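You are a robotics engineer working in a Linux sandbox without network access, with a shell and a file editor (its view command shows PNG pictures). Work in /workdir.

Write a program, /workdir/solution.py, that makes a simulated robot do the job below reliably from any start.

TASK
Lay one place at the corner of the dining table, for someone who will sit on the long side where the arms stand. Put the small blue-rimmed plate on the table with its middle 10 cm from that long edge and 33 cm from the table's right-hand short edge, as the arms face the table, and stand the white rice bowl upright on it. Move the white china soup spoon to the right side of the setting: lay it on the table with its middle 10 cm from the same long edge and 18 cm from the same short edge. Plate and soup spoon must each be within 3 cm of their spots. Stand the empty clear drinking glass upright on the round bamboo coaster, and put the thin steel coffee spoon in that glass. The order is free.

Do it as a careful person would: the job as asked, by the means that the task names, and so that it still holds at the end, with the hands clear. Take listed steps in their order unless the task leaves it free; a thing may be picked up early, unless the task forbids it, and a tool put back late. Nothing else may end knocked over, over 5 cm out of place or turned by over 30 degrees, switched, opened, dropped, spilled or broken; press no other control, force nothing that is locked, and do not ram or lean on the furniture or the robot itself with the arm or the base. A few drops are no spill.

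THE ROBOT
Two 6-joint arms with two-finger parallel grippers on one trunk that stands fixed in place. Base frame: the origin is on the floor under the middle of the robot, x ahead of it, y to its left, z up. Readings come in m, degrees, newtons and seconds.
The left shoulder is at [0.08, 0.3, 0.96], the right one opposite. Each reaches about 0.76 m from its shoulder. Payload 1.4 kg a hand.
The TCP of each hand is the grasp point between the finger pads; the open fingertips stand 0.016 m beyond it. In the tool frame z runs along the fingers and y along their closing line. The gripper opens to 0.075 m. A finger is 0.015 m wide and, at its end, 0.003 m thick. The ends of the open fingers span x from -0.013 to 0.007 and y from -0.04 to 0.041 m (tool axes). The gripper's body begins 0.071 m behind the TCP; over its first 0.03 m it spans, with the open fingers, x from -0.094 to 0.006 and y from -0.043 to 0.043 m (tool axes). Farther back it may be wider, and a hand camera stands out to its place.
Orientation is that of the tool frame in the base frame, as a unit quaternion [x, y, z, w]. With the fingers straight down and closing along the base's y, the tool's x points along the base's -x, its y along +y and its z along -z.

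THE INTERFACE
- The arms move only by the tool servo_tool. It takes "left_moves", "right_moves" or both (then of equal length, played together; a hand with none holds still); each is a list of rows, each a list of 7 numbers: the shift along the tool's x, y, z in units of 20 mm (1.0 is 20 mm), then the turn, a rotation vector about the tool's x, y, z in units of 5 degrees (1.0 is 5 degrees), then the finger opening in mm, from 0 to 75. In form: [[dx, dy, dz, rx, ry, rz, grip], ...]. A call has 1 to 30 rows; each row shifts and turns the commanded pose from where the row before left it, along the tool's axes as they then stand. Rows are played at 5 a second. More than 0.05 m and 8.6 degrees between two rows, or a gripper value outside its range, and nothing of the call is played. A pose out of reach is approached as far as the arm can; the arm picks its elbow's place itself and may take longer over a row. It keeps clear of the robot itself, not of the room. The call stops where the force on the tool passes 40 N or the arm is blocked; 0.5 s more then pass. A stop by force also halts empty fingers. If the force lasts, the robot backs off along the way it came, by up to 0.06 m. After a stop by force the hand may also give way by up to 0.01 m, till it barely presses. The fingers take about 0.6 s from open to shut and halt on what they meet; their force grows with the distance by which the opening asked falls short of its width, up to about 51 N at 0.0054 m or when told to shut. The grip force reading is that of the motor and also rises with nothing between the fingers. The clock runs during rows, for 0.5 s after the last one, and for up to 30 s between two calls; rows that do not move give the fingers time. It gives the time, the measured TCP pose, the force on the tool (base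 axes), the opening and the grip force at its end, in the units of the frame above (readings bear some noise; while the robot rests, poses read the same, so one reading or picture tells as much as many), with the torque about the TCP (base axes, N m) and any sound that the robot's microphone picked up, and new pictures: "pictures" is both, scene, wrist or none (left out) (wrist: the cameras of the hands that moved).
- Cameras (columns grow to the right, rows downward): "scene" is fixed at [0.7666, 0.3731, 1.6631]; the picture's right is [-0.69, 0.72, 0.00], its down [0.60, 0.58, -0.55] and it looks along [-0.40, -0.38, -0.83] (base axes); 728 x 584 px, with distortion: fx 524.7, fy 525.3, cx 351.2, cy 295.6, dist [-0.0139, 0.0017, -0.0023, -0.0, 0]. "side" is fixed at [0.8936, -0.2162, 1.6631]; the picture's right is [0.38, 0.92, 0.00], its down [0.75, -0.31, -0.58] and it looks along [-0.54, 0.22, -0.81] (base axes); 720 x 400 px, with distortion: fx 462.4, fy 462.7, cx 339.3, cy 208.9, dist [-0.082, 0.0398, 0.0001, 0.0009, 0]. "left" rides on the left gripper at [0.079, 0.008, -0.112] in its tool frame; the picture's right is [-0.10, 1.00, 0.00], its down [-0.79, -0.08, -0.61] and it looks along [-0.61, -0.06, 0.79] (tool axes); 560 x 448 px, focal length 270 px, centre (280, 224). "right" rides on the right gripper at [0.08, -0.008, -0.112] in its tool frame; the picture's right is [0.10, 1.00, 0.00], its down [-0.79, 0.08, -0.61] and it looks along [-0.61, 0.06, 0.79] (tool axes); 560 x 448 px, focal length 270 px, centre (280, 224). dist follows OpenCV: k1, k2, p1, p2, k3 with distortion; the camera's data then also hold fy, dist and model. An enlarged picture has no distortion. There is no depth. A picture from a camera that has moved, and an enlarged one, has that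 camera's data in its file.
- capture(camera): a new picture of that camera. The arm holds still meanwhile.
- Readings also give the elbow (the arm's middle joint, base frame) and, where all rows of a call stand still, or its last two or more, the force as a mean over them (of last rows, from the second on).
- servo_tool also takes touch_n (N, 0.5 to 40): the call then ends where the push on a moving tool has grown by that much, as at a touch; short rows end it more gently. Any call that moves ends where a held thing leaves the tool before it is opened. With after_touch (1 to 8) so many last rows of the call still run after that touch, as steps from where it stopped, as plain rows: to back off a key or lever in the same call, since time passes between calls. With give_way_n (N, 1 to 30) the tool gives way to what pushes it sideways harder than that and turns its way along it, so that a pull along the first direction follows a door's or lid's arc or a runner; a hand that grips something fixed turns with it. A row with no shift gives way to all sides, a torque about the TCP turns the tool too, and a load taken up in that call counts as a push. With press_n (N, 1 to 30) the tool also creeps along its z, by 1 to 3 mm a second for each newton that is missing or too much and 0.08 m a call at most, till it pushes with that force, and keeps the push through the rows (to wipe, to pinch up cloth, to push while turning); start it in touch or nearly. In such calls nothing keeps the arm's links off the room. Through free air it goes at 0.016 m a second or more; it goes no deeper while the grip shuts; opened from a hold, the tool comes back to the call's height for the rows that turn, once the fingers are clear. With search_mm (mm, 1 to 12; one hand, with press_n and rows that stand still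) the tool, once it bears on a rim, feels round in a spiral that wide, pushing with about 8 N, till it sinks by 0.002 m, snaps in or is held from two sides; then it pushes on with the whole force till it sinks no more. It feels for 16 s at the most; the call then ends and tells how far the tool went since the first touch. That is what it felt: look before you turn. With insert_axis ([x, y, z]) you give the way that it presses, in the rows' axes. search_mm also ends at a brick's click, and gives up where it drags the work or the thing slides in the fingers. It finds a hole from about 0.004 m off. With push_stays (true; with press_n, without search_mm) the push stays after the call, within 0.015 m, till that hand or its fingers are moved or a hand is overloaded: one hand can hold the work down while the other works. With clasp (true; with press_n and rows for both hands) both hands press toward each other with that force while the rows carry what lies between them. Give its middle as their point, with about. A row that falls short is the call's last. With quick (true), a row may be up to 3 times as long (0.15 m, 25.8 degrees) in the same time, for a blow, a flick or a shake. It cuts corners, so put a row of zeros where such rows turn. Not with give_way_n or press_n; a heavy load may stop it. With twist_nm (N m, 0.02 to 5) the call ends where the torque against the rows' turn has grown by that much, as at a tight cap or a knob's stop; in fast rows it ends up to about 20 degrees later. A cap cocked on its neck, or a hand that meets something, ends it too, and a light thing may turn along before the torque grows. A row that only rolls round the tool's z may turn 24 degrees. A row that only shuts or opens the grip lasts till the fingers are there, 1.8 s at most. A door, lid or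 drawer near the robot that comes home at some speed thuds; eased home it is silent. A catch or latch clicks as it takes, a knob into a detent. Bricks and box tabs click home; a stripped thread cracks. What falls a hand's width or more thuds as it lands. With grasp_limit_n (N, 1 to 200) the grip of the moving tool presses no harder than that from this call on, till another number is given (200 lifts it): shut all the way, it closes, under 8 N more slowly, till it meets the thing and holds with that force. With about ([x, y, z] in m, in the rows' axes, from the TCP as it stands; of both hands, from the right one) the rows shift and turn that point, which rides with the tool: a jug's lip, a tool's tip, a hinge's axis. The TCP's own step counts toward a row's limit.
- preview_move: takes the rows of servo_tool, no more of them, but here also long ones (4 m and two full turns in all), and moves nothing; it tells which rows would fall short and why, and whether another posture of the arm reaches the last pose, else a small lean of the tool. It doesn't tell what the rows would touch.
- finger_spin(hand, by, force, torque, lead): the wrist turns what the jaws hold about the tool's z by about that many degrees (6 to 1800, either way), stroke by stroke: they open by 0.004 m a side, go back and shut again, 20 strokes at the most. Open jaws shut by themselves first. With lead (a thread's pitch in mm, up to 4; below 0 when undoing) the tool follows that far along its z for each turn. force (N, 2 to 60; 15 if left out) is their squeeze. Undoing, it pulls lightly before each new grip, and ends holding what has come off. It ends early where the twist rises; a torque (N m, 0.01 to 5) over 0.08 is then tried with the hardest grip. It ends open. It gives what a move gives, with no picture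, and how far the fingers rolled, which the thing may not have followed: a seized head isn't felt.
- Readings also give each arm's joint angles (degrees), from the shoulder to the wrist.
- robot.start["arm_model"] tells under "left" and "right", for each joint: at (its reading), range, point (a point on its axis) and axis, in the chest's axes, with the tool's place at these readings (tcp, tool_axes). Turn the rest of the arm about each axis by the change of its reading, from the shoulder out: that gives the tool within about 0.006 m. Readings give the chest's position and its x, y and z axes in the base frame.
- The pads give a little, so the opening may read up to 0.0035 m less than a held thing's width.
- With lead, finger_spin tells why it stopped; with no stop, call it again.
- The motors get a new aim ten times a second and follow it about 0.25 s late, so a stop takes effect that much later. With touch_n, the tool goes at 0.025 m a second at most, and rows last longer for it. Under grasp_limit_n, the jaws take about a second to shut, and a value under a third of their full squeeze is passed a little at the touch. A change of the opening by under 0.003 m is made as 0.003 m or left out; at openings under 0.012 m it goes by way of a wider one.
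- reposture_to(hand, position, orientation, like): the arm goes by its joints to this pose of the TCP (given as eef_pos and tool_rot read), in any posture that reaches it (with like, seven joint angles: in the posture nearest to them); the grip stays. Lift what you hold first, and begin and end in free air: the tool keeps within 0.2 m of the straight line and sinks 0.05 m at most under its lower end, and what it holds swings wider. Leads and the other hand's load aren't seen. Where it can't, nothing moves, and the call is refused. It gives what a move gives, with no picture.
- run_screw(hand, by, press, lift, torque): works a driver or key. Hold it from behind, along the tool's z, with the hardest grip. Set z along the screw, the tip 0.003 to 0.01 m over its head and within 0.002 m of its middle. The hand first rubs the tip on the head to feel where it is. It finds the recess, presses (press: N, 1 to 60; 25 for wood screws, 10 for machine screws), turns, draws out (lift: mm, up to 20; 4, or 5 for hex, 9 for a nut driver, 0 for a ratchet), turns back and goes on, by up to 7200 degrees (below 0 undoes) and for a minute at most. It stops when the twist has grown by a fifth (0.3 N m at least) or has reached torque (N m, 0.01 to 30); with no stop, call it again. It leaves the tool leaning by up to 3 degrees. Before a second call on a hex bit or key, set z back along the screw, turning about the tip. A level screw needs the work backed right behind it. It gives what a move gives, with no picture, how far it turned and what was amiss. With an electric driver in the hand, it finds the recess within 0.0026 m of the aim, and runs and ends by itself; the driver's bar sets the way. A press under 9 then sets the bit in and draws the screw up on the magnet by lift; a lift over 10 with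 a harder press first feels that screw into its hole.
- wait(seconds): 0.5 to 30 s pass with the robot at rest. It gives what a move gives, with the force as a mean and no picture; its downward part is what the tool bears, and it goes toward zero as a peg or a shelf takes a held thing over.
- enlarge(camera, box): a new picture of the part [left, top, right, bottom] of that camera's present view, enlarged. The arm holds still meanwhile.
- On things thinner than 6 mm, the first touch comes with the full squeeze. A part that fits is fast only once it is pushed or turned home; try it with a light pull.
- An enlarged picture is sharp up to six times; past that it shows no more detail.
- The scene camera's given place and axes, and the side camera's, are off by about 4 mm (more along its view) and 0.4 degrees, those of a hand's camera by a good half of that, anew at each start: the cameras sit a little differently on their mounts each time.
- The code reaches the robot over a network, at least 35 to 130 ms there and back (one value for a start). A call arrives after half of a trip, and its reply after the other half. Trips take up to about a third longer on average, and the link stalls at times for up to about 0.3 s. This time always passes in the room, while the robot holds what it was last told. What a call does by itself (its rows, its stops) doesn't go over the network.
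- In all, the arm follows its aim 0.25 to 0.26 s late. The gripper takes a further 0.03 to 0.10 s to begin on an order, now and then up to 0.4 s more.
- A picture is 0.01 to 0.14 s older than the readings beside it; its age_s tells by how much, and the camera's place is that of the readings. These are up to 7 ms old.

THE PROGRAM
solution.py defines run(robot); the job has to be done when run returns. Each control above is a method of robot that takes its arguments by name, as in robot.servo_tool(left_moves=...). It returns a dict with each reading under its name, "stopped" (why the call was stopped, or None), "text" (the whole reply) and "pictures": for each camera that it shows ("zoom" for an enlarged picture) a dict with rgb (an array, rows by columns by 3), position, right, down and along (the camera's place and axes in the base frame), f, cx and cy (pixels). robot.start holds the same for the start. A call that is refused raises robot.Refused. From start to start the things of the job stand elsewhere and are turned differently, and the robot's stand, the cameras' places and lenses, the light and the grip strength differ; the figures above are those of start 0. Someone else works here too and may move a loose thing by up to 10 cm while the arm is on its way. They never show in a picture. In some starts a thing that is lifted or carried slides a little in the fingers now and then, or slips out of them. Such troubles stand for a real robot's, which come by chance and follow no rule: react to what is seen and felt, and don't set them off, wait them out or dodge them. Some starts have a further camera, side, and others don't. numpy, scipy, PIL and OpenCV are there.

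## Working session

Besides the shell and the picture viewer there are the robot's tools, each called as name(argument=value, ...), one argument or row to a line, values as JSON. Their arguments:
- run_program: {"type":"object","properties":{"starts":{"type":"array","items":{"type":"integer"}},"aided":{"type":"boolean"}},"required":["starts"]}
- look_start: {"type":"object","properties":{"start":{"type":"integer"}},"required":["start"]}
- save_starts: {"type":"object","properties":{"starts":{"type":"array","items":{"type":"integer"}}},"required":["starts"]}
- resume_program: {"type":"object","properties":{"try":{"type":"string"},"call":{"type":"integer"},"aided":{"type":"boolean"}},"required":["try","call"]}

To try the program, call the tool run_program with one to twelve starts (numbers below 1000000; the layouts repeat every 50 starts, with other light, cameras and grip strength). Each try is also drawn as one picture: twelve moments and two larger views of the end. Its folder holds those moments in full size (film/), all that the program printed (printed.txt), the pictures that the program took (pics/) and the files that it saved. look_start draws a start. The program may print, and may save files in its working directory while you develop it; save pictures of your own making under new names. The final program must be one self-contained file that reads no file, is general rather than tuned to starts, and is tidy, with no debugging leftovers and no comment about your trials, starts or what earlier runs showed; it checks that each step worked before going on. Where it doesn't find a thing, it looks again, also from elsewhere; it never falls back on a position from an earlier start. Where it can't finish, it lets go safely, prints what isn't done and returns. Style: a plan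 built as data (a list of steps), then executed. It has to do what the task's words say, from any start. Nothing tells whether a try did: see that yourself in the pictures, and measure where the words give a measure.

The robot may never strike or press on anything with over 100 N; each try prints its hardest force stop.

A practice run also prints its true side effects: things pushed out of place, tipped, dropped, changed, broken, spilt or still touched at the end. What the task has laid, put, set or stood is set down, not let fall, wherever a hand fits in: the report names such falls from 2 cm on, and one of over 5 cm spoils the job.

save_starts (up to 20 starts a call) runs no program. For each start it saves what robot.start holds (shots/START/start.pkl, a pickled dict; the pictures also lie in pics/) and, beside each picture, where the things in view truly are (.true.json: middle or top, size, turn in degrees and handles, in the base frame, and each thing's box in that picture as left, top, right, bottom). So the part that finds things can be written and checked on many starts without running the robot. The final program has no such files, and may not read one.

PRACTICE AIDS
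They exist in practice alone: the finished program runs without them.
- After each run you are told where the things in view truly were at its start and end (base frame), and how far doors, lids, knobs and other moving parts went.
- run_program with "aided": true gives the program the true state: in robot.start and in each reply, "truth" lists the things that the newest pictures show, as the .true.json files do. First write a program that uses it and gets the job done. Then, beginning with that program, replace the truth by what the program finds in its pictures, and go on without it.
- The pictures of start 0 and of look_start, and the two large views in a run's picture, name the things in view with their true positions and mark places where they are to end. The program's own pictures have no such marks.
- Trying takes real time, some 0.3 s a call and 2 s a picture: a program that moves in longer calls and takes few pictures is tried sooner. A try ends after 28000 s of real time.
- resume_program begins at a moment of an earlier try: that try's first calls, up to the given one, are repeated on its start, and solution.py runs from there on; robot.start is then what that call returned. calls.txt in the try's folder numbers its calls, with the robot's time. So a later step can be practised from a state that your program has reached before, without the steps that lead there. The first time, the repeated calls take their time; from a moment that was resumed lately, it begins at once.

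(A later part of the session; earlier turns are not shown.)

```bash
cd /workdir && cat parts/3_things.py parts/4_linkage.py parts/5_hand.py
```

```text
# ---------------------------------------------------------------------------------------------
# The things, and finding them. A thing's frame lies on the table under its middle; a spoon's
# x runs from the handle to the bowl.
# ---------------------------------------------------------------------------------------------

@dataclass
class Stroke:
    """A piece of outline, anticlockwise from above. The channel rises inward (sign 1), falls
    inward (-1) or just changes (0)."""
    points: np.ndarray
    channel: str
    sign: int = 1
    weight: float = 1.0


@dataclass
class Shape:
    outline: list
    level: float                 # height of the outline's most telling part
    columns: np.ndarray          # the room it takes: upright cylinders (x, y, radius, top)
    headings: tuple = (0,)       # the ways it can be turned that look different
    contrast: float = 10.0
    sure: float = 0.5            # the match from which one picture counts as showing it
    faces_camera: bool = False   # the outline is a silhouette, given for a camera along x
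    foot: float = 0.0            # the radius that it stands on
    floor: float = 0.0           # the height at which it bears another thing


def spoon_shape(handle, bowl, **rest):
    """handle: stations (x, half width, z); bowl: (x, half length, half width, z)."""
    side = polyline(handle, 0.004)
    oval = ring(bowl[1:3], bowl[3], 20, -160, 160) + [bowl[0], 0, 0]
    spine = polyline(handle, 0.012)
    columns = [(x, 0, half, z) for x, half, z in spine]
    columns += [(bowl[0] + k * (bowl[1] - bowl[2]), 0, bowl[2], bowl[3]) for k in (-1, 1)]
    return Shape([Stroke(np.vstack([side[::-1], side * [1, -1, 1]]), "white", weight=1.5), Stroke(oval, "white")],
                 columns=np.array(columns), headings=tuple(range(0, 360, 4)), **rest)


PLATE_RADII, PLATE_RIM = np.array([0.080, 0.076]), 0.022
BOWL_RADIUS, BOWL_RIM = 0.055, 0.056
GLASS_RADIUS, GLASS_FOOT, GLASS_FLOOR, GLASS_RIM = 0.036, 0.0295, 0.008, 0.085
COASTER_RADIUS, COASTER_TOP = 0.047, 0.006
GLASS_SIDE = polyline([ring(GLASS_FOOT, 0.004, 1, 84)[0], ring(GLASS_RADIUS, GLASS_RIM - 0.004, 1, 84)[0]], 0.006)

SHAPES = {
    "plate": Shape(
        [Stroke(ring(PLATE_RADII * 0.915, PLATE_RIM - 0.001), "blue", -1),
         Stroke(ring(PLATE_RADII * 0.915, PLATE_RIM - 0.001), "white"),
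         Stroke(ring(PLATE_RADII * 0.985, PLATE_RIM), "blue")],
        PLATE_RIM, np.array([(0, 0, PLATE_RADII[0], PLATE_RIM)]), headings=(0, 45, 90, 135), foot=0.05, floor=0.006),
    "bowl": Shape(
        [Stroke(ring(BOWL_RADIUS, BOWL_RIM), "white")],
        BOWL_RIM, np.array([(0, 0, BOWL_RADIUS, BOWL_RIM)]), foot=0.033),
    "coaster": Shape(
        [Stroke(ring(COASTER_RADIUS - 0.001, COASTER_TOP - 0.001), "orange")],
        COASTER_TOP, np.array([(0, 0, COASTER_RADIUS, COASTER_TOP)]), floor=COASTER_TOP),
    "glass": Shape(
        [Stroke(ring(GLASS_RADIUS, GLASS_RIM), "grey", 0, 2.0),
         Stroke(GLASS_SIDE, "grey", 0, 0.6), Stroke(GLASS_SIDE * [1, -1, 1], "grey", 0, 0.6),
         Stroke(ring(GLASS_FOOT, 0.002, 14, -70, 70), "grey", 0, 0.3)],
        GLASS_RIM, np.array([(0, 0, GLASS_RADIUS, GLASS_RIM)]), contrast=4.0, sure=0.3, faces_camera=True,
        foot=GLASS_FOOT, floor=GLASS_FLOOR),
    "soup spoon": spoon_shape(
        [(-0.068, 0.0066, 0.0025), (-0.047, 0.0082, 0.0066), (-0.005, 0.0046, 0.0184), (0.011, 0.0046, 0.0125)],
        (0.039, 0.028, 0.020, 0.012), level=0.012),
    "coffee spoon": spoon_shape(
        [(-0.075, 0.0035, 0.003), (-0.050, 0.0041, 0.0065), (0.025, 0.0025, 0.0103), (0.044, 0.0023, 0.0065)],
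        (0.059, 0.0157, 0.011, 0.005), level=0.007),
}


def match(shape, view, poses, blur=1):
    """How well the view shows the outline at each pose (at most 1), and the part of it in sight."""
    toward = place(inverse(poses), view.pose[None, :3, 3])[:, 0]
    if shape.faces_camera:
        poses = poses @ pose(rotation=turn("z", heading(toward)))
    score = in_sight = 0
    for stroke in shape.outline:
        pixels = view.pixels(place(poses, stroke.points))
        middles, legs = (pixels[:, 1:] + pixels[:, :-1]) / 2, np.diff(pixels, axis=1)
        legs /= length(legs)[..., None] + 1e-9
        edges = sample(view.edges(stroke.channel, blur, shape.contrast), middles)
        across = edges[..., 0] * legs[..., 1] - edges[..., 1] * legs[..., 0]
        if stroke.sign:
            fit = stroke.sign * across * np.sign(toward[:, 2:])
        else:
            fit = across ** 2 - (edges * legs).sum(-1) ** 2
        score = score + stroke.weight * fit.mean(1)
        in_sight = in_sight + stroke.weight * sample(view.clear, middles).mean(1)
    total = sum(stroke.weight for stroke in shape.outline)
    return score / total, in_sight / total


def best_fit(shape, views, start, vary, steps):
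    """Searches round the start, in ever finer steps (m). vary(pose, step) gives the poses to try."""
    for step in steps:
        poses = vary(start, step)
        total = 0
        for view in views:
            step_in_pixels = step * view.focal[0] / view.distance(start[:3, 3])
            total = total + match(shape, view, poses, 1 if step_in_pixels < 2 else 2 if step_in_pixels < 4 else 3)[0]
        start = poses[np.argmax(total)]
    return start


def refine(shape, views, start, steps=(0.002, 0.0008, 0.0003)):
    """The best fitting pose near the start for a thing that stands on a level surface."""
    reach = np.arange(-3, 4)
    radians_per_metre = {1: 0, 4: 150}.get(len(shape.headings), 15)
    turns = reach * radians_per_metre if radians_per_metre else [0]
    changes = lattice(reach, reach, [0], [0], [0], turns)
    return best_fit(shape, views, start, lambda at, step: nudged(at, changes * step), steps)


def evidence(shape, views, where):
    """The match in each of the views that has enough of the outline in sight, best first."""
    results = [np.ravel(match(shape, view, where[None])) for view in views]
    return sorted((score / max(in_sight, 0.6) for score, in_sight in results if in_sight > 0.3), reverse=True)


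def proposals(shape, views, z, count):
    """The likeliest poses in the whole work area, from top views at the outline's level."""
    step, half = 0.002, 45
    xs, ys = (np.arange(low - half * step, high + half * step, step) for low, high in WORK_AREA)
    strokes = [stroke for stroke in shape.outline if np.ptp(stroke.points[:, 2]) < 0.02
               and abs(stroke.points[:, 2].mean() - shape.level) < 0.01]

    def as_complex(vectors, sign):
        numbers = vectors[..., 0] + 1j * vectors[..., 1]
        return sign * numbers if sign else numbers ** 2

    spectra = []
    for stroke in strokes:
        total = 0
        for view in views:
            top = view.top_view(CHANNELS[stroke.channel](view.rgb), xs, ys, z + shape.level)
            clear = cv2.erode(view.top_view(view.clear, xs, ys, z + shape.level), np.ones((5, 5)))
            total = total + as_complex(edge_field(top, 0.9, shape.contrast)[..., ::-1], stroke.sign) * clear
        spectra.append(fft2(total.astype(np.complex64)))
    scores = []
    for angle in shape.headings:
        product = 0
        for stroke, spectrum in zip(strokes, spectra):
            points = polyline(stroke.points @ turn("z", angle).T, step / 2)[:, :2]
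            legs = np.diff(points, axis=0)
            inward = legs[:, ::-1] * [-1, 1] / length(legs)[:, None]
            kernel = np.zeros(spectrum.shape, np.complex64)
            np.add.at(kernel, tuple(np.round(points[1:] / step).astype(int).T),
                      as_complex(inward, abs(stroke.sign)) * stroke.weight / len(legs))
            product = product + spectrum * fft2(kernel).conj()
        scores.append(ifft2(product).real[half:-half, half:-half])
    best, which = np.max(scores, 0), np.argmax(scores, 0)
    peaks = np.argwhere(best == cv2.dilate(best, np.ones((9, 9))))
    peaks = peaks[np.argsort(-best[tuple(peaks.T)])[:count]]
    return [pose([xs[i + half], ys[j + half], z], turn("z", shape.headings[which[i, j]])) for i, j in peaks]


# ---------------------------------------------------------------------------------------------
# An arm's joints. Their angles are in radians.
# ---------------------------------------------------------------------------------------------

JOINTS = [0, 1, 3, 4, 5, 6]
LEAST_BEND = np.radians(12)


def spin(axis, angles):
    return rotation(np.asarray(angles)[..., None] * axis)


def turned(rotations, vectors):
    return (rotations @ vectors[..., None])[..., 0]


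def angle_about(axis, a, b):
    return np.arctan2(np.cross(a, b) @ axis, (a * b).sum(-1) - (a @ axis) * (b @ axis))


class Linkage:
    """The arm as its motors know it: a yaw joint, three pitch joints, wrist yaw and roll."""

    def __init__(self, model, chest):
        self.axes = unit(np.array(model["axis"])[JOINTS]) @ chest[:3, :3].T
        self.points = place(chest, np.array(model["point"])[JOINTS])
        self.home = np.radians(model["at"])[JOINTS]
        self.limits = np.radians(model["range"])[JOINTS].T
        self.tcp = chest @ pose(model["tcp"], nearest_rotation(np.transpose(model["tool_axes"])))
        self.bend = angle_about(self.axes[1], *np.diff(self.points[1:4], axis=0))
        self.limits[0, 2] = max(self.limits[0, 2], self.home[2] - self.bend + LEAST_BEND)

    def motions(self, angles):
        """How each link has moved from its home."""
        turns = rotation((angles - self.home)[..., None] * self.axes)
        own = pose(self.points - turned(turns, self.points), turns)
        return list(itertools.accumulate(np.moveaxis(own, -3, 0), np.matmul))

    def tool(self, angles):
        return self.motions(angles)[-1] @ self.tcp

    def solve(self, tools):
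        """The joint angles for the tool poses; for one out of reach, the elbow is past its limit."""
        (yaw, pitch, _, _, swing, roll), (base, shoulder, elbow, hinge, _, hub) = self.axes, self.points
        wrist = hub + roll * ((self.points[4] - hub) @ roll)
        motion = tools @ inverse(self.tcp)
        reach = place(motion, wrist[None])[..., 0, :] - base
        yawed = angle_about(yaw, wrist - base, reach)
        back = spin(yaw, -yawed)
        rest = back @ motion[..., :3, :3]
        fingers = rest @ roll
        pitched = angle_about(pitch, swing, np.cross(pitch, fingers) * (swing @ np.cross(pitch, roll)))
        swung = angle_about(swing, roll, turned(spin(pitch, -pitched), fingers))
        rolled = angle_about(roll, swing, spin(swing, -swung) @ spin(pitch, -pitched) @ rest @ swing)
        span = turned(back, reach) + base - spin(pitch, pitched) @ (wrist - hinge) - shoulder
        upper, fore = elbow - shoulder, hinge - elbow
        cosine = (length(span) ** 2 - upper @ upper - fore @ fore) / (2 * length(upper) * length(fore))
        bent = np.arccos(np.clip(cosine, -1, 1)) - self.bend
        raised = angle_about(pitch, upper + spin(pitch, bent) @ fore, span)
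        return self.home + np.stack([yawed, raised, bent, pitched - raised - bent, swung, rolled], -1)

    def margin(self, angles):
        return np.minimum(angles - self.limits[0], self.limits[1] - angles).min(-1)

    def levers(self, angles, point):
        """The torque on each joint for each newton that weighs on the point of the tool."""
        motions = np.stack(self.motions(angles), -3)
        axes = turned(motions[..., :3, :3], self.axes)
        hubs = turned(motions[..., :3, :3], self.points) + motions[..., :3, 3]
        return np.cross(axes, place(self.tool(angles), point[None]) - hubs) @ -UP


# ---------------------------------------------------------------------------------------------
# The hand's shape, in the tool frame
# ---------------------------------------------------------------------------------------------

FULLY_OPEN = 0.075
FINGERTIP = 0.016
# Cross-sections of a finger: (z, x of its slanted back, thickness). Its front is at x = 0.005.
FINGER = np.array([(FINGERTIP, -0.004, 0.003), (0.004, -0.016, 0.005), (-0.013, -0.029, 0.009),
                   (-0.035, -0.047, 0.018), (-0.057, -0.090, 0.024), (-0.068, -0.090, 0.025)])
FINGER_FRONT = 0.005
BODY = lattice(np.linspace(-0.094, 0.006, 5), np.linspace(-0.043, 0.043, 5), [-0.071, -0.101])
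# An open fingertip as the hand's camera sees it.
FINGER_OUTLINE = polyline([(-0.033, 0, -0.019), (-0.016, 0, 0.004), (-0.004, 0, 0.0145), (0.005, 0.0017, 0.0153),
                           (0.005, 0.0035, 0.0113), (0.005, 0.009, -0.013), (0.005, 0.0185, -0.035)],
                          0.002) + [0, FULLY_OPEN / 2, 0]
FINGERS = Shape([Stroke(FINGER_OUTLINE[::-1], "grey"), Stroke(FINGER_OUTLINE * [1, -1, 1], "grey")], 0, None)


def finger_points(opening):
    """Points along the edges of the two fingers."""
    edges = [polyline([(x, y, z) for x, y, z in np.broadcast(back, side, FINGER[:, 0])], 0.012)
             for back in (FINGER_FRONT, FINGER[:, 1]) for side in (0, FINGER[:, 2])]
    finger = np.vstack(edges) + [0, opening / 2, 0]
    return finger, finger * [1, -1, 1]


def balls(points, radius):
    return np.c_[points, np.broadcast_to(radius, len(points))]


def hand_balls(opening, camera):
    """Balls (x, y, z, radius) that outline the fingers, the body, the wrist and the camera."""
    return np.vstack([
        balls(np.vstack([*finger_points(opening), BODY]), 0),
        balls(lattice([-0.044], [0], np.arange(-0.12, -0.23, -0.025)), 0.036),
        balls(polyline([(0, 0, camera[2]), camera], 0.015), 0.008),
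        balls([camera], 0.02)])


def fit_mount(view):
    """The camera's true place on the hand, from a view of the open fingers in the tool frame."""
    shifts = lattice(*[np.arange(-4, 5)] * 3) * [1, 1, 2] @ view.pose[:3, :3].T
    fingers = best_fit(FINGERS, [view], pose(), lambda at, step: shifted(at, shifts * step), (0.0012, 0.0005, 0.0002))
    return inverse(fingers) @ view.pose
```

```bash
cd /workdir && cat parts/6_arm.py parts/7_scene.py
```

```text
# ---------------------------------------------------------------------------------------------
# Moving an arm, and learning from its camera where the hand truly is
# ---------------------------------------------------------------------------------------------

FRICTION = np.radians([0.32, 0.67, 0.45, 0.36, 0.35, 0.33])    # how far a joint stays behind its aim
BACKLASH = np.radians([0.09, 0.04, 0.03, 0.02, 0.05, 0.03])    # the part of that which no reading shows
STIFFNESS = np.array([80, 80, 80, 10, 10, 10])                 # N m a radian
# Likely size of an arm's errors: joint offsets, place and turn of its base and of its camera.
ERROR_SIZES = np.r_[np.radians([1, 1, 1, 2.5, 2.5, 2.5]), [0.008] * 3, [0.012] * 3, [0.0007] * 3, [0.005] * 3]
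UNEXPLAINED = np.diag([0.0008] * 3 + [0.002] * 3) ** 2
SLOW, STEADY, BRISK = 0.008, 0.018, 0.03                       # metres a row
ROWS_A_CALL = 30


@dataclass
class Load:
    """What a hand holds: the thing, the hand's pose in the thing's frame, and where it came from."""
    name: str
    hand: np.ndarray
    exit: np.ndarray
    origin: np.ndarray


class Arm:
    """Takes and gives true poses of the hand in the table frame."""

    def __init__(self, robot, side, to_table):
        start = robot.start
        self.robot, self.side, self.to_table = robot, side, to_table
        chest = to_table @ pose(start["chest position"], np.transpose(start["chest axes"]))
        self.linkage = Linkage(start["arm_model"][side], chest)
        self.base = self.linkage.points[0]
        self.opening, self.load, self.weight = FULLY_OPEN, None, 0.0
        self.lead, self.sag = np.zeros(6), np.zeros(6)
        self.note(start)
        self.aim = self.angles

        picture = start["pictures"][side]
        self.mount = fit_mount(View(picture, inverse(self.linkage.tool(self.angles)) @ to_table @ camera_pose(picture)))
        self.errors, self.doubt = np.zeros(len(ERROR_SIZES)), np.diag(ERROR_SIZES ** 2)
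        # The readings have the fingertips' place nearly right, however far off their direction is.
        slopes = self.slopes(self.hand_at)[:3]
        self.doubt -= self.doubt @ slopes.T @ inverse(slopes @ self.doubt @ slopes.T + 0.008 ** 2 * np.eye(3)) \
            @ slopes @ self.doubt

    def note(self, reply):
        tool = pose(reply[f"{self.side}_eef_pos"], Rotation.from_quat(reply[f"{self.side}_tool_rot"]).as_matrix())
        self.angles = self.linkage.solve(self.to_table @ tool) - BACKLASH * self.lead / FRICTION
        self.width = reply[f"{self.side}_gripper_width"]

    def footing(self, errors):
        return nudged(pose(self.base), errors[..., 6:12]) @ pose(-self.base)

    def hand_at(self, angles, errors=None):
        errors = self.errors if errors is None else errors
        return self.footing(errors) @ self.linkage.tool(angles + errors[..., :6])

    def camera_at(self, angles, errors):
        return self.hand_at(angles, errors) @ nudged(pose(), errors[..., 12:]) @ self.mount

    def slopes(self, pose_at):
        """How the pose changes with each of the errors."""
        trials = self.errors + 1e-5 * np.eye(len(self.errors))
        return difference(pose_at(self.angles, self.errors), pose_at(self.angles, trials)).T / 1e-5

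    @property
    def hand(self):
        return self.hand_at(self.angles)

    def angles_for(self, hands):
        return self.linkage.solve(inverse(self.footing(self.errors)) @ hands) - self.errors[:6]

    def margin(self, hands):
        return self.linkage.margin(self.angles_for(hands))

    def balls(self, opening):
        return hand_balls(opening, self.mount[:3, 3])

    def look(self):
        """A view from the hand. Its fit to the tile joints corrects the arm's errors (a Kalman step)."""
        picture = self.robot.capture(camera=self.side)["pictures"][self.side]
        view = View(picture, self.camera_at(self.angles, self.errors))
        for part in (*finger_points(self.width), BODY):
            view.hide(place(self.hand, part))
        slopes = self.slopes(self.camera_at)
        spread = slopes @ self.doubt @ slopes.T + UNEXPLAINED
        change, remaining, fitting = register(view, spread, 0.6)
        if fitting >= 20:
            gain = self.doubt @ slopes.T @ inverse(spread)
            self.errors = self.errors + gain @ change
            self.doubt = self.doubt - gain @ (spread - remaining) @ gain.T
            view.pose = nudged(view.pose, change)
        return view

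    def droop(self, angles):
        """How far the weight in the hand pulls each joint from its aim."""
        if self.load is None:
            return np.zeros_like(angles)
        centre = place(inverse(self.load.hand), SHAPES[self.load.name].level / 2 * UP[None])[0]
        return self.weight * self.linkage.levers(angles, centre) / STIFFNESS

    def send(self, rows, **options):
        reply = self.robot.servo_tool(**{f"{self.side}_moves": rows.tolist()}, **options)
        self.note(reply)
        reason = reply["stopped"] or next((key for key in reply if "out of reach" in key), None)
        if reason:
            self.aim, self.lead, self.sag = self.angles, np.zeros(6), np.zeros(6)
            raise Trouble(f"the {self.side} arm stopped: {reason}")

    def play(self, aims, pace):
        """Moves the aim through the joint angles, easing in and out."""
        aims = np.vstack([self.aim, aims])
        tools = self.linkage.tool(aims)
        changes = difference(tools[:-1], tools[1:])
        effort = np.r_[0, np.cumsum(np.maximum(length(changes[:, :3]), 0.25 * length(changes[:, 3:])) / pace + 1e-9)]
        count = int(np.ceil(effort[-1])) + 2
        speeds = np.minimum(np.minimum(np.arange(count), np.arange(count)[::-1]) + 1, 3)
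        marks = np.r_[0, np.cumsum(speeds)] / speeds.sum() * effort[-1]
        tools = self.linkage.tool(np.transpose([np.interp(marks, effort, joint) for joint in aims.T]))
        steps = difference(pose(), inverse(tools[:-1]) @ tools[1:])
        rows = np.c_[steps[:, :3] / 0.02, np.degrees(steps[:, 3:]) / 5, np.full(count, 1000 * self.opening)]
        for first in range(0, count, ROWS_A_CALL):
            self.send(rows[first:first + ROWS_A_CALL])
        self.aim = aims[-1]

    def follow(self, path, pace):
        """Takes the arm along the joint angles, aiming each joint ahead by its friction."""
        leads = []
        for change in np.diff(path, axis=0, prepend=self.angles[None]):
            self.lead = np.clip(self.lead + 20 * change, -FRICTION, FRICTION)
            leads.append(self.lead)
        self.play(path + leads + self.sag - self.droop(path), pace)

    def path(self, start, goal, bulge=(0, 0, 0)):
        """Joint angles that take the hand along a line or a bow; what is level stays so."""
        ends = self.angles_for(np.array([start, goal]))
        change = difference(start, goal)
        count = int(length(change[:3]) / 0.012 + np.abs(ends[1] - ends[0]).max() / 0.08) + 2
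        share = np.linspace(0, 1, count + 1)[:, None]
        axes = self.hand_at(ends[0] + share * (ends[1] - ends[0]))[:, :3, :3]
        if start[2, :3] @ goal[2, :3] > np.cos(np.radians(12)):
            upward = unit(start[2, :3] + share * (goal - start)[2, :3])
            axes = rotation(np.cross(turned(axes, upward), UP)) @ axes
        return self.angles_for(pose(start[:3, 3] + share * change[:3] + np.sin(np.pi * share) * bulge, axes))

    def go(self, goal, pace=SLOW):
        path = self.path(self.hand, goal)
        if self.linkage.margin(path[-1]) < 0:
            raise Trouble(f"the {self.side} arm does not reach")
        self.follow(path[1:], pace)

    def settle(self, goal, within=0.0025):
        """Brings the hand to the goal in free air, making up for what still holds it off."""
        for _ in range(3):
            miss = difference(self.hand, goal)
            if length(miss[:3]) < within and length(miss[3:]) < np.radians(1.5):
                return
            lag = self.aim - self.angles - self.lead - self.sag + self.droop(self.angles)
            self.sag = self.sag + 0.6 * lag
            self.go(goal)

    def relax(self):
        """Stops pushing, and carrying weight, without moving."""
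        self.lead, self.sag, self.weight = np.zeros(6), np.zeros(6), 0.0
        self.play(self.angles, SLOW)

    def grip(self, opening, **options):
        self.opening = opening
        self.send(np.array([[0] * 6 + [1000 * opening]] * 2, float), **options)


# ---------------------------------------------------------------------------------------------
# What is known about the table
# ---------------------------------------------------------------------------------------------

SUPPORTS = {"glass": "coaster", "bowl": "plate"}
# Obstacles are upright cylinders (x, y, radius, bottom, top). Beyond the coaster, the table is
# taken by other things, and farther back by tall ones.
TABLE = np.array([(0, 0, 9, -1, 0)])
FAR_SIDE = np.array([(9.297, 0.4, 9, 0, 0.07), (9.42, 0.4, 9, 0, 0.25)])
ANYTHING = np.array([(0, 0, 9, 0, GLASS_RIM + COASTER_TOP)])


def columns(name, where):
    own = SHAPES[name].columns
    tops = place(where, own[:, [0, 1, 3]])
    return np.c_[tops[:, :2], own[:, 2], np.zeros(len(own)), tops[:, 2]]


def apart(a, b):
    return length((a - b)[..., :2, 3])


class Scene:
    """The arms, the fixed cameras and the things' poses, all in the table frame."""

    def __init__(self, robot):
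        self.robot = robot
        pictures = {name: robot.start["pictures"][name] for name in ("scene", "side") if name in robot.start["pictures"]}
        corner = find_corner([View(picture, camera_pose(picture)) for picture in pictures.values()])
        self.cameras = fixed_views(pictures, corner)
        self.arms = [Arm(robot, side, pose([*-corner, -TABLE_HEIGHT])) for side in ("left", "right")]
        self.things, self.views = {}, []

    def zoom(self, points):
        """New views from the fixed cameras, enlarged to just hold the points."""
        views = []
        for name, camera in self.cameras.items():
            pixels, size = camera.pixels(points), np.array(camera.clear.shape[::-1])
            low, high = np.clip(pixels.min(0), 0, size - 40), np.clip(pixels.max(0), 40, size)
            box = [int(value) for value in (*low, *high)]
            views.append(View(self.robot.enlarge(camera=name, box=box)["pictures"]["zoom"], camera.pose))
        return views

    def obstacles(self, *without):
        if not self.things:
            return np.vstack([FAR_SIDE, ANYTHING])
        return np.vstack([FAR_SIDE] + [columns(name, where) for name, where in self.things.items()
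                                       if name not in without])

    def grounded(self, name, where):
        """The pose at the height of what lies under it."""
        support = SUPPORTS.get(name)
        on_it = support in self.things and apart(where, self.things[support]) < SHAPES[support].columns[0, 2]
        return pose([*where[:2, 3], SHAPES[support].floor if on_it else 0], where[:3, :3])

    def find(self, name, views):
        shape = SHAPES[name]
        candidates = [refine(shape, views, self.grounded(name, where)) for where in proposals(shape, views, 0, 6)]
        scores = [sum(evidence(shape, views, where)) for where in candidates]
        return candidates[np.argmax(scores)], max(scores)

    def survey(self, hand_views=()):
        self.views = self.zoom(lattice([-0.01, 0.31], [-0.01, 0.75], [0, 0.1])) + list(hand_views)
        self.things = {}
        for name in SHAPES:
            self.things[name] = self.find(name, self.views)[0]
```

```bash
cd /workdir && cat parts/8_planner.py parts/9_job.py
```

```text
# ---------------------------------------------------------------------------------------------
# Choosing grips and routes
# ---------------------------------------------------------------------------------------------

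@dataclass
class Grips:
    """The ways to hold a thing: poses of the hand in the thing's frame, each with its way out."""
    hands: np.ndarray
    exits: np.ndarray
    costs: np.ndarray
    opening: float               # on the way in and out
    widths: tuple                # the least and the most that the opening reads on the thing
    squeeze: float
    weight: float
    press: float = 0.0           # how far the hand aims lower, so that its tips surely touch the table


def round_the_body():
    tilts = np.arange(35, 66, 5)
    hands = pose([-0.008, 0, 0.042], aimed(0, tilts))
    return hands, -0.07 * hands[:, :3, 2], np.abs(tilts - 48) / 30


def by_the_wall(point, slope, leans, way_out):
    """One finger on each face of the wall at -x, whose slope is given from the vertical."""
    leans, rolls = lattice(leans, [-90, 90]).T
    square = aimed(0, slope, rolls)
    return pose(point, square @ turn("y", -leans)), -way_out * square[:, :3, 2], np.abs(leans) / 40


def by_the_handle(x, z, tips):
    """Across a handle, with the fingertips at a height over the table."""
    leans, ends = lattice(np.arange(-30, 56, 5), [0, 180]).T
    axes = aimed(ends, leans)
    beyond = (z - tips - FINGER_FRONT * np.abs(np.sin(np.radians(leans)))) / np.cos(np.radians(leans))
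    hands = pose([x, 0, z] + (beyond - FINGERTIP)[:, None] * axes[:, :3, 2], axes)
    return hands, np.tile(0.045 * UP, (len(hands), 1)), (leans / 50) ** 2


GRIPS = {
    "glass": Grips(*round_the_body(), FULLY_OPEN, (0.055, 0.0735), 25, 1.8),
    "plate": Grips(*by_the_wall([-0.0735, 0, 0.0185], 58, [0], 0.05), 0.015, (0.0005, 0.012), 200, 2.2),
    "bowl": Grips(*by_the_wall([-0.051, 0, 0.046], 15, np.arange(-15, 46, 15), 0.05), 0.024, (0.0005, 0.014), 200, 1.5),
    "soup spoon": Grips(*by_the_handle(-0.012, 0.013, 0.003), 0.03, (0.004, 0.02), 200, 0.3),
    "coffee spoon": Grips(*by_the_handle(-0.037, 0.006, 0.0), 0.026, (0.002, 0.013), 200, 0.2, press=0.003),
}
HOVER = 0.025
LEAST_GAP, EASY_GAP = 0.004, 0.02
LEAST_MARGIN, EASY_MARGIN = np.radians(3), np.radians(18)


@dataclass
class Places:
    """Poses that would do for a thing, what each costs, what it then stands on or in, and from
    how high it comes down."""
    poses: np.ndarray
    costs: np.ndarray
    support: str = None
    drop: float = HOVER


@dataclass
class Move:
    """One taking and putting: the grip's number, and the thing's poses."""
    cost: float
    name: str
    arm: Arm
    grip: int
    source: np.ndarray
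    target: np.ndarray
    places: Places


def thing_balls(name):
    own = SHAPES[name].columns
    if len(own) > 1:
        return np.c_[own[:, :2], own[:, 3] - 0.002, np.minimum(own[:, 2], 0.012)]
    radius, top = own[0, 2:]
    foot = SHAPES[name].foot
    return balls(np.vstack([ring(radius, top, 24), ring((radius + foot) / 2, top / 2, 24), ring(foot, 0, 16),
                            ring(foot / 2, 0, 8)]), 0)


def gap(body, poses, obstacles):
    """The least room between the balls and the obstacles, for each of the body's poses."""
    x, y, z = np.moveaxis(place(poses, body[:, :3]).astype(np.float32), -1, 0)
    room = np.full(x.shape, np.inf, np.float32)
    for at_x, at_y, radius, bottom, top in obstacles.astype(np.float32):
        aside = np.sqrt((x - at_x) ** 2 + (y - at_y) ** 2) - radius
        room = np.minimum(room, np.maximum(aside, np.maximum(z - top, bottom - z)))
    return (room - body[:, 3]).min(-1)


def penalty(value, least, easy):
    """Nothing from easy on, growing to 3 at least, and endless below that."""
    return np.where(value < least, np.inf, 3 * np.clip((easy - value) / (easy - least), 0, 1) ** 2)


def hold_costs(arm, name, poses, rise, obstacles):
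    """For the thing at each pose and each grip: the cost of being there, of the way out and of rising."""
    grips = GRIPS[name]
    hands = poses[:, None] @ grips.hands
    exits = turned(poses[:, None, :3, :3], grips.exits)
    stations = np.stack([hands, shifted(hands, exits / 2), shifted(hands, exits), shifted(hands, rise * UP)], 2)
    angles = arm.angles_for(stations.reshape(-1, 4, 4)).reshape(stations.shape[:3] + (6,))
    costs = penalty(arm.linkage.margin(angles).min(-1), LEAST_MARGIN, EASY_MARGIN)
    costs += 0.5 * (angles[..., 0, 4] - np.pi / 2) ** 2
    body = arm.balls(grips.opening)
    behind_fingers = body[body[:, 2] < FINGER[-2, 0]]
    usable = np.argwhere(np.isfinite(costs))
    for batch in np.array_split(usable, len(usable) // 300 + 1):
        index = tuple(batch.T)
        room = np.minimum(gap(body, stations[index], obstacles), gap(behind_fingers, stations[index], TABLE))
        costs[index] += penalty(room.min(-1), LEAST_GAP, EASY_GAP)
    return costs


def put_costs(scene, arm, name, places, ignored):
    room = gap(thing_balls(name), places.poses, scene.obstacles(name, places.support, *ignored))
    costs = hold_costs(arm, name, places.poses, places.drop, scene.obstacles(name, *ignored))
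    return costs + (places.costs + penalty(room, LEAST_GAP, EASY_GAP / 2))[:, None]


def turned_about(where, headings):
    return where @ pose(rotation=turn("z", np.asarray(headings, float)))


def best_move(scene, name, places, ignored=()):
    """The cheapest way for one hand to take the thing to one of the places, or None."""
    round_thing = len(SHAPES[name].columns) == 1
    sources = turned_about(scene.things[name], np.arange(0, 360, 6) if round_thing else [0])
    moves = []
    for arm in scene.arms:
        take = hold_costs(arm, name, sources, HOVER, scene.obstacles(name, *ignored))
        put = put_costs(scene, arm, name, places, ignored)
        totals = take.min(0) + put.min(0) + GRIPS[name].costs
        grip = totals.argmin()
        moves.append(Move(totals[grip], name, arm, grip, sources[take[:, grip].argmin()],
                          places.poses[put[:, grip].argmin()], places))
    best = min(moves, key=lambda move: move.cost)
    return best if np.isfinite(best.cost) else None


def spare_places(scene, name):
    """Free places on the table, the nearer the cheaper."""
    x, y, headings = lattice([0.09, 0.13], np.arange(0.09, 0.66, 0.04), np.arange(0, 360, 20)).T
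    poses = pose(np.c_[x, y, np.zeros(len(x))], turn("z", headings))
    poses = poses[gap(thing_balls(name), poses, scene.obstacles(name)) > EASY_GAP]
    return Places(poses, 2 * apart(poses, scene.things[name]))


def plan_move(scene, name, places):
    """The next move that brings the thing to the places: straight there, or by a spare place."""
    direct = best_move(scene, name, places)
    if direct and direct.cost < 3.5:
        return direct
    spare = spare_places(scene, name)
    if not len(spare.poses):
        return direct
    onward = np.min([hold_costs(arm, name, spare.poses, HOVER, scene.obstacles(name)) + GRIPS[name].costs
                     + put_costs(scene, arm, name, places, ()).min(0) for arm in scene.arms], axis=(0, 2))
    spare.costs = spare.costs + onward + 1
    moves = [move for move in (direct, best_move(scene, name, spare)) if move]
    return min(moves, key=lambda move: move.cost, default=None)


def route(arm, goal, obstacles):
    """Legs of joint angles to the goal: as low and straight as leaves enough room."""
    start, body = arm.hand, arm.balls(arm.opening)
    if arm.load:
        held = thing_balls(arm.load.name)
        body = np.vstack([body, balls(place(inverse(arm.load.hand), held[:, :3]), held[:, 3])])
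    obstacles = np.vstack([obstacles, TABLE])
    wanted = min(0.015 if arm.load else 0.03, gap(body, np.array([start, goal]), obstacles).min() - 0.002)
    sideways = unit(np.cross((goal - start)[:3, 3], UP))
    options = lattice([0, 0.015, 0.03, 0.05, 0.07, 0.1, 0.14, 0.2], [0, 0.03, -0.03, 0.06, -0.06, 0.1, -0.1])
    best, most_room = None, min(LEAST_GAP, wanted)
    for rise, bow in options[np.argsort(np.abs(options) @ [4, 1], kind="stable")]:
        height = min(start[2, 3], goal[2, 3]) + rise
        up, over = (shifted(end, max(0, height - end[2, 3]) * UP) for end in (start, goal))
        legs = [arm.path(a, b, bulge) for a, b, bulge in
                ((start, up, 0), (up, over, bow * sideways), (over, goal, 0)) if not np.allclose(a, b)]
        angles = np.vstack(legs or [arm.angles])
        least_margin = min(np.radians(2), arm.linkage.margin(angles[[0, -1]]).min() - 1e-3)
        if arm.linkage.margin(angles).min() < least_margin:
            continue
        room = gap(body, arm.hand_at(angles), obstacles).min()
        if room >= wanted:
            return legs
        if room > most_room:
            best, most_room = legs, room
    if best is None:
        raise Trouble(f"no clear way for the {arm.side} hand")
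    return best


# ---------------------------------------------------------------------------------------------
# Handling the things
# ---------------------------------------------------------------------------------------------

LOOKOUTS = {"left": [(0.05, 0.6), (0.04, 0.42)], "right": [(0.05, 0.1), (0.04, 0.28)]}


def travel(arm, goal, obstacles, pace=BRISK):
    for leg in route(arm, goal, obstacles):
        arm.follow(leg[1:], pace)


def park(scene, arm):
    outward = 22 if arm.side == "left" else -22
    travel(arm, pose(arm.base + turn("z", outward) @ [0.27, 0, 0.1], aimed(outward, 20)), scene.obstacles())


def look_from_above(scene, arm):
    views = []
    for x, y in LOOKOUTS[arm.side]:
        point = np.array([x, y, 0.19])
        hands = pose(point, aimed(heading(point - arm.base), np.arange(10, 50, 5)))
        travel(arm, hands[np.argmax(arm.margin(hands) > EASY_MARGIN)], scene.obstacles())
        views.append(arm.look())
    park(scene, arm)
    return views


def check_hold(arm):
    least, most = GRIPS[arm.load.name].widths
    if not least <= arm.width <= most:
        raise Trouble(f"the {arm.load.name} is not in the hand as it should be")


def take(scene, move):
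    arm, name, grips, shape = move.arm, move.name, GRIPS[move.name], SHAPES[move.name]
    grip, way_out = grips.hands[move.grip], grips.exits[move.grip]
    source = move.source
    travel(arm, source @ shifted(grip, way_out), scene.obstacles())
    view = arm.look()
    seen = refine(shape, scene.views + [view], scene.things[name])
    source = seen @ inverse(scene.things[name]) @ source
    if len(shape.columns) == 1:
        source = pose(seen[:3, 3], move.source[:3, :3])
    arm.grip(grips.opening)
    near = source @ shifted(grip, 0.6 * way_out)
    arm.go(near)
    arm.settle(near)
    arm.go(shifted(source @ grip, -grips.press * UP))
    arm.grip(0, grasp_limit_n=grips.squeeze)
    arm.load = Load(name, grip, way_out, source)
    del scene.things[name]
    check_hold(arm)
    arm.weight = grips.weight
    above = shifted(source @ grip, HOVER * UP)
    arm.go(above)
    arm.settle(above, 0.004)
    check_hold(arm)


def put(scene, arm, target, places):
    name, hand = arm.load.name, target @ arm.load.hand
    above = shifted(hand, places.drop * UP)
    travel(arm, above, scene.obstacles(), STEADY)
    check_hold(arm)
    arm.look()
    scene.zoom(place(shifted(target, places.drop / 2 * UP), lattice(*[[-0.1, 0.1]] * 3)))
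    arm.settle(above)
    check_hold(arm)
    for depth in (0.008, 0.014, 0.02, 0.026):
        arm.go(shifted(hand, -depth * UP))
        if arm.hand[2, 3] > hand[2, 3] - depth + 0.005:
            break
    arm.relax()
    way_out, arm.load = target[:3, :3] @ arm.load.exit, None
    arm.grip(GRIPS[name].opening)
    scene.things[name] = target
    arm.go(shifted(arm.hand, way_out))
    arm.grip(FULLY_OPEN)


# ---------------------------------------------------------------------------------------------
# The plan
# ---------------------------------------------------------------------------------------------

@dataclass
class Lay:
    """Lay the thing on the table with its middle at the spot, pointing away from the edge."""
    name: str
    spot: tuple

    def places(self, scene):
        headings = np.arange(-180, 180, 6)
        costs = np.abs(headings) / 60 * (len(SHAPES[self.name].columns) > 1)
        return Places(turned_about(pose([*self.spot, 0]), headings), costs)

    def done(self, scene):
        return apart(scene.things[self.name], pose([*self.spot, 0])) < 0.012


@dataclass
class Stand:
    """Stand the thing upright in the middle of the support."""
    name: str
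    support: str

    def places(self, scene):
        middle = pose([*scene.things[self.support][:2, 3], SHAPES[self.support].floor])
        return Places(turned_about(middle, np.arange(0, 360, 6)), np.zeros(60), self.support)

    def done(self, scene):
        return apart(scene.things[self.name], scene.things[self.support]) < 0.012


@dataclass
class Insert:
    """Put the spoon into the support, its bowl down and its handle leaning away from the hand."""
    name: str
    support: str

    def places(self, scene):
        headings, leans = lattice(np.arange(0, 360, 6), [-12, -6, 0, 6, 12]).T
        tips = np.c_[-0.04 * np.sin(np.radians(leans)), np.zeros(len(leans)), np.full(len(leans), GLASS_FLOOR)]
        poses = turned_about(pose(scene.things[self.support][:3, 3]), headings) \
            @ pose(tips, turn("y", 90 + leans) @ turn("x", 180)) @ pose([-0.075, 0, -0.003])
        return Places(poses, (12 - leans) / 20, self.support, GLASS_RIM - GLASS_FLOOR + 0.02)

    def done(self, scene):
        return False


PLAN = [
    Stand("glass", "coaster"),
    Insert("coffee spoon", "glass"),
    Lay("soup spoon", (0.10, 0.18)),
    Lay("plate", (0.10, 0.33)),
    Stand("bowl", "plate"),
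]
```

```bash
cd /workdir && cat dev/build.py dev/x_log.py dev/x_run1.py dev/show.py dev/lib.py dev/t_plan.py dev/t_find.py
```

```text
import glob,sys
src=''.join(open(f).read() for f in sorted(glob.glob('/workdir/parts/[0-9]*.py')))
open('/workdir/dev/core.py','w').write(src)
if len(sys.argv)>1:
    extra=''.join(open(f).read() for f in sys.argv[1:] if f!='final')
    open('/workdir/solution.py','w').write(src+extra)


# ---- development logging (not part of the final program)
import pickle, sys, time, traceback
np.set_printoptions(precision=1, suppress=True, linewidth=220)
NAMES = {'plate':'small plate','bowl':'child rice bowl','coaster':'bamboo coaster','glass':'juice glass','soup spoon':'china spoon','coffee spoon':'coffee spoon'}
LOG = dict(views=[], sends=[], truth={}, n=0, t=0, corner=None, scene=None)
OUT = open('log.txt', 'w')
def say(*a): print(f"[{LOG['n']:3d} {LOG['t']:5.1f}]", *a, file=OUT, flush=True)
def callers(): return '<'.join([f.name for f in traceback.extract_stack()[::-1] if f.name not in ('callers', 'send', 'play', 'follow', 'call', '_send', '_init', 'wrapped', '_look', '_zoom', '_follow', '<lambda>', '<listcomp>')][:3])
class Spy:
    def __init__(s, robot): s._r = robot; s.start = robot.start; s.Refused = robot.Refused; s.take(robot.start)
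    def take(s, r):
        LOG['t'] = r.get('t', LOG['t']); LOG['last'] = r
        th = r.get('truth') or []
        if isinstance(th, dict): th = th.get('things', [])
        for t in th: LOG['truth'][t['name']] = dict(t, n=LOG['n'])
    def __getattr__(s, k):
        def call(**a):
            LOG['n'] += 1; r = getattr(s._r, k)(**a); s.take(r); return r
        return call
def true(name):
    t = LOG['truth'].get(NAMES[name])
    if not t or LOG['corner'] is None: return ''
    return f"true@{t['n']} {(np.array(t['centre']) - [*LOG['corner'], .76]) * 1e3} yaw {t['yaw']} tilt {t['tilt']} foot {(t['foot_top_z'][0]-.76)*1e3:.0f}"
def keep(tag, views):
    sc = LOG['scene']
    for v in views:
        LOG['views'].append(dict(tag=tag, n=LOG['n'], jpg=cv2.imencode('.png', v.rgb.astype(np.uint8))[1], pose=v.pose, focal=v.focal, centre=v.centre, clear=cv2.imencode('.png', v.clear.astype(np.uint8))[1],
            things=dict(sc.things) if sc else {}, truth=dict(LOG['truth']), hands={a.side: (a.hand, a.load and (a.load.name, a.load.hand), a.width) for a in sc.arms} if sc else {}))
def wrap(cls, name, after):
    f = getattr(cls, name) if cls else globals()[name]
    def wrapped(*a, **k):
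        r = f(*a, **k); after(r, *a, **k); return r
    if cls: setattr(cls, name, wrapped)
    else: globals()[name] = wrapped
def _corner(r, *a):
    t = LOG['truth'].get('bamboo coaster'); LOG['corner'] = np.round(np.array(t['centre'][:2]) - [.24, .36], 2) if t else r; say('corner', r * 1e3, LOG['corner'] * 1e3)
wrap(None, 'find_corner', _corner)
wrap(Scene, '__init__', lambda r, s, *a: LOG.update(scene=s))
def _follow(r, a, path, pace):
    miss = difference(a.hand_at(path[-1]), a.hand); f = LOG['last']
    LOG['sends'].append(dict(side=a.side, who=callers(), aim=a.aim, q=a.angles, lead=a.lead, sag=a.sag, droop=a.droop(a.angles), load=a.load and a.load.name, weight=a.weight, goal=path[-1], n=LOG['n']))
    say(a.side[0], callers(), 'at', a.hand[:3, 3] * 1e3, 'miss', miss[:3] * 1e3, np.degrees(miss[3:]), f'w {a.width*1e3:.1f}', 'F', f[a.side + '_ft_force'], *[f[k] for k in f if 'sound' in k or 'heard' in k])
wrap(Arm, 'follow', _follow)
wrap(Arm, 'grip', lambda r, a, o, **k: say(a.side[0], 'grip', o, f'w {a.width*1e3:.1f}', 'N', LOG['last'][a.side + '_gripper_force'], 'at', a.hand[:3, 3] * 1e3))
def _reg(r, *a): LOG['reg'] = r
wrap(None, 'register', _reg)
def _look(v, a):
    c, C, n = LOG['reg']; say(a.side[0], 'look', n, 'change', c[:3] * 1e3, np.degrees(c[3:]), 'sd', np.sqrt(np.diag(C))[:3] * 1e3); keep('look ' + callers(), [v])
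wrap(Arm, 'look', _look)
wrap(Scene, 'zoom', lambda r, s, *a: keep('zoom ' + callers(), r))
def _survey(r, s, *a):
    for n, w in s.things.items(): say('  ', n, w[:3, 3] * 1e3, f'{heading(w[:3, 0]):.0f}', np.round(evidence(SHAPES[n], s.views, w), 2).tolist(), true(n))
wrap(Scene, 'survey', _survey)
def _plan(m, s, name, pl):
    if m: say('PLAN', name, m.arm.side, f'cost {m.cost:.1f}', 'direct' if m.places is pl else 'RELAY', 'q', np.degrees(m.arm.angles_for(m.source @ GRIPS[name].hands[m.grip])), '->', np.degrees(m.arm.angles_for(m.target @ GRIPS[name].hands[m.grip])))
    else: say('PLAN', name, None)
wrap(None, 'plan_move', _plan)
def _refine(r, shape, views, start, *a):
    if 'find' not in callers():
        n = [k for k in SHAPES if SHAPES[k] is shape][0]
        say('   refine', n, r[:3, 3] * 1e3, f'{heading(r[:3, 0]):.0f}', 'moved', (r - start)[:3, 3] * 1e3, np.round([match(shape, v, r[None]) for v in views][-1], 2).ravel().tolist(), true(n))
wrap(None, 'refine', _refine)
_run = run
def run(robot):
    try: _run(Spy(robot))
    finally: pickle.dump({k: LOG[k] for k in ('views', 'sends', 'corner')}, open('log.pkl', 'wb'))


def run(robot):
    scene = Scene(robot)
    for arm in scene.arms: park(scene, arm)
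    scene.survey([v for arm in scene.arms for v in look_from_above(scene, arm)])
    for step in PLAN:
        for k in range(2):
            places = step.places(scene); move = plan_move(scene, step.name, places)
            try:
                take(scene, move); put(scene, move.arm, move.target, move.places)
            except Trouble as e:
                print(step.name, e); say('TROUBLE', e); move.arm.look(); scene.zoom(place(move.arm.hand, lattice(*[[-0.08, 0.08]] * 3))); return
            park(scene, move.arm)
            scene.survey()
            if move.places is places: break
        if step.name == 'coffee spoon': scene.things['coffee spoon'] = pose([1, 1, 0])
import sys,pickle; sys.path.insert(0,'/workdir/dev')
import lib
from core import *
def load(run):
    D=pickle.load(open(f'/workdir/runs/{run}/log.pkl','rb'))
    for e in D['views']:
        v=View.__new__(View); v.pose,v.focal,v.centre=e['pose'],e['focal'],e['centre']
        v.rgb=cv2.imdecode(e['jpg'],1).astype(np.float32); v.clear=cv2.imdecode(e['clear'],0).astype(np.float32); v._edges={}; e['view']=v
    return D
def draw(im,v,name,where,col,k=1):
    sh=SHAPES[name]
    if sh.faces_camera: where=where@pose(rotation=turn('z',heading(place(inverse(where),v.pose[None,:3,3])[0])))
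    for st in sh.outline:
        for p in v.pixels(place(where,st.points))[::2]: cv2.circle(im,tuple(np.clip((p+.5)*k-.5,-9e3,9e3).round().astype(int).tolist()),1,col,-1)
def overlay(e,w=560):
    v=e['view']; k=w/v.rgb.shape[1]; im=cv2.resize(v.rgb,None,fx=k,fy=k,interpolation=cv2.INTER_AREA).astype(np.uint8)
    for n,where in e['things'].items(): draw(im,v,n,where,(0,255,0),k)
    for h,(T,ld,w) in e['hands'].items():
        if ld: draw(im,v,ld[0],T@inverse(ld[1]),(255,0,0),k)
    cv2.putText(im,f"{e['n']} {e['tag'][:14]}",(5,18),0,.55,(255,255,0),2)
    return im
if __name__=='__main__':
    D=load(sys.argv[1]); f=sys.argv[2].split(',')
    E=[e for e in D['views'] if any((x.isdigit() and int(x)==e['n']) or (not x.isdigit() and e['tag'].startswith(x)) for x in f)]
    lib.save('g.png',lib.grid([overlay(e,int(sys.argv[4]) if len(sys.argv)>4 else 560) for e in E],int(sys.argv[3]) if len(sys.argv)>3 else 3))
import json,glob,os,pickle,numpy as np,cv2
from scipy.spatial.transform import Rotation as Rot
def truth(s):
    T={}
    for f in sorted(glob.glob(f'/workdir/shots/{s}/pics/*.true.json')):
        for t in json.load(open(f))['things']:
            T.setdefault(t['name'],t)
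    return T
def start(s): return pickle.load(open(f'/workdir/shots/{s}/start.pkl','rb'))
def corner(s):
    c=truth(s)['bamboo coaster']['centre']; return np.array([c[0]-0.24,c[1]-0.36])
def project(p,X):
    R=np.array([p['right'],p['down'],p['along']],float); u,_,v=np.linalg.svd(R); R=u@v
    c=(np.asarray(X)-np.array(p['position']))@R.T
    z=np.maximum(c[...,2],1e-3); x=c[...,0]/z; y=c[...,1]/z
    if 'dist' in p:
        k1,k2,p1,p2,k3=p['dist']; r2=x*x+y*y; g=1+k1*r2+k2*r2**2+k3*r2**3
        x,y=x*g+2*p1*x*y+p2*(r2+2*x*x),y*g+p1*(r2+2*y*y)+2*p2*x*y
    return np.stack([x*p['f']+p['cx']-.5,y*p.get('fy',p['f'])+p['cy']-.5],-1)
def ortho(p,x0,x1,y0,y1,res,z=0.76):
    xs=np.arange(x0,x1,res); ys=np.arange(y0,y1,res)
    X=np.stack(np.broadcast_arrays(xs[:,None],ys[None,:],z),-1)
    uv=project(p,X).astype(np.float32)
    return cv2.remap(p['rgb'],uv[...,0],uv[...,1],cv2.INTER_LINEAR)
def grid(ims,cols):
    h=max(i.shape[0] for i in ims);w=max(i.shape[1] for i in ims)
    rows=(len(ims)+cols-1)//cols
    M=np.zeros((rows*h,cols*w,3),np.uint8)
    for k,i in enumerate(ims): M[k//cols*h:k//cols*h+i.shape[0],k%cols*w:k%cols*w+i.shape[1]]=i if i.ndim==3 else i[...,None]
    return M
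def save(name,rgb): cv2.imwrite('/workdir/view/'+name,np.ascontiguousarray(rgb[...,::-1]) if rgb.ndim==3 else rgb)
def loadpic(path):
    p=json.load(open(path[:-4]+'.json')); p['rgb']=cv2.imread(path)[...,::-1].copy(); return p
import sys,time,types; sys.path.insert(0,'/workdir/dev')
import lib, core
from core import *
np.set_printoptions(precision=2,suppress=True,linewidth=200)
N={'plate':'small plate','bowl':'child rice bowl','coaster':'bamboo coaster','glass':'juice glass','soup spoon':'china spoon','coffee spoon':'coffee spoon'}
core.fit_mount=lambda v:v.pose
def fake(s):
    d=lib.start(s); c=lib.corner(s); T=lib.truth(s)
    sc=Scene.__new__(Scene); sc.robot=types.SimpleNamespace(start=d)
    sc.arms=[Arm(sc.robot,h,pose([*-c,-TABLE_HEIGHT])) for h in('left','right')]
    for a in sc.arms:
        def follow(path,pace,a=a): a.angles=path[-1]; a.top=max(getattr(a,'top',0),a.hand_at(path)[:,2,3].max())
        a.follow=follow; a.look=lambda:None
    sc.things={}
    for a in sc.arms: look_from_above(sc,a)
    sc.things={n:pose([*(np.array(T[t]['centre'][:2])-c),0],turn('z',T[t]['yaw'])) for n,t in N.items()}
    return sc
def sim(sc,m):
    a=m.arm; g=GRIPS[m.name]; grip,out=g.hands[m.grip],g.exits[m.grip]
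    travel(a,m.source@shifted(grip,out),sc.obstacles()); a.opening=g.opening
    a.go(shifted(m.source@grip,HOVER*UP)); a.load=Load(m.name,grip,out,m.source); del sc.things[m.name]; a.opening=g.widths[0]; a.top=0
    travel(a,shifted(m.target@grip,m.places.drop*UP),sc.obstacles()); top=a.top-(m.source@grip)[2,3]
    a.go(m.target@shifted(grip,out)); a.load=None; a.opening=FULLY_OPEN; sc.things[m.name]=m.target; park(sc,a)
    return top
if __name__=='__main__':
  for s in map(int,sys.argv[1:]) if sys.argv[1:] else range(40):
    t0=time.time(); line=f'{s:2d} '
    try:
        sc=fake(s)
        for st in PLAN:
            for k in range(3):
                pl=st.places(sc); m=plan_move(sc,st.name,pl)
                if m is None: line+=f'| {st.name[:6]} NONE '; break
                top=sim(sc,m); h=GRIPS[m.name].hands[m.grip]
                line+=f"| {st.name[:6]} {m.arm.side[0]} {m.cost:.1f} t{np.degrees(np.arccos(-h[2,2])):.0f} z{top*100:.0f} "+(f"h{heading(m.target[:3,0]):.0f} " if st.name=='soup spoon' else '')
                if m.places is pl: break
                line+='RELAY '
    except Trouble as e: line+=f'TROUBLE {e}'
    print(line,f'{time.time()-t0:.0f}s',flush=True)
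import sys,time; sys.path.insert(0,'/workdir/dev')
import lib
from core import *
np.set_printoptions(precision=2,suppress=True,linewidth=200)
N={'plate':'small plate','bowl':'child rice bowl','coaster':'bamboo coaster','glass':'juice glass','soup spoon':'china spoon','coffee spoon':'coffee spoon'}
cams=sys.argv[1].split(','); names=sys.argv[2].split(',') if len(sys.argv)>2 else list(N)
R={n:[] for n in names}
for s in range(40):
    d=lib.start(s); c=lib.corner(s); T=lib.truth(s)
    V=list(fixed_views({k:d['pictures'][k] for k in cams},c).values())
    for n in names:
        t0=time.time(); sh=SHAPES[n]; t=T[N[n]]; tp=np.array(t['centre'][:2])-c
        C=[refine(sh,V,p) for p in proposals(sh,V,0,8)]
        ev=[evidence(sh,V,p) for p in C]; tot=np.array([sum(e) for e in ev])
        err=np.array([length(p[:2,3]-tp) for p in C]); good=err<0.008
        if 'spoon' in n: good&=np.array([abs((heading(p[:3,0])-t['yaw']+180)%360-180)<10 for p in C])
        g=tot[good].max() if good.any() else 0; b=tot[err>0.02].max() if (err>0.02).any() else 0
        i=np.where(good,tot,-1).argmax()
        R[n].append((g,b,*(C[i][:2,3]-tp)*1e3*good.any(),time.time()-t0))
        if g<b+0.1*len(cams): print(s,n,'true',tp,np.array(ev[i]) if good.any() else None,'false',C[np.where(err>.02,tot,-1).argmax()][:2,3],np.array(ev[np.where(err>.02,tot,-1).argmax()]))
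for n in names:
    r=np.array(R[n]); print(n,'true',np.percentile(r[:,0],[0,10,50]),'false',np.percentile(r[:,1],[50,90,100]),'err',r[:,2:4].mean(0),r[:,2:4].std(0),abs(r[:,2:4]).max(),'t',r[:,4].mean().round(2))
```

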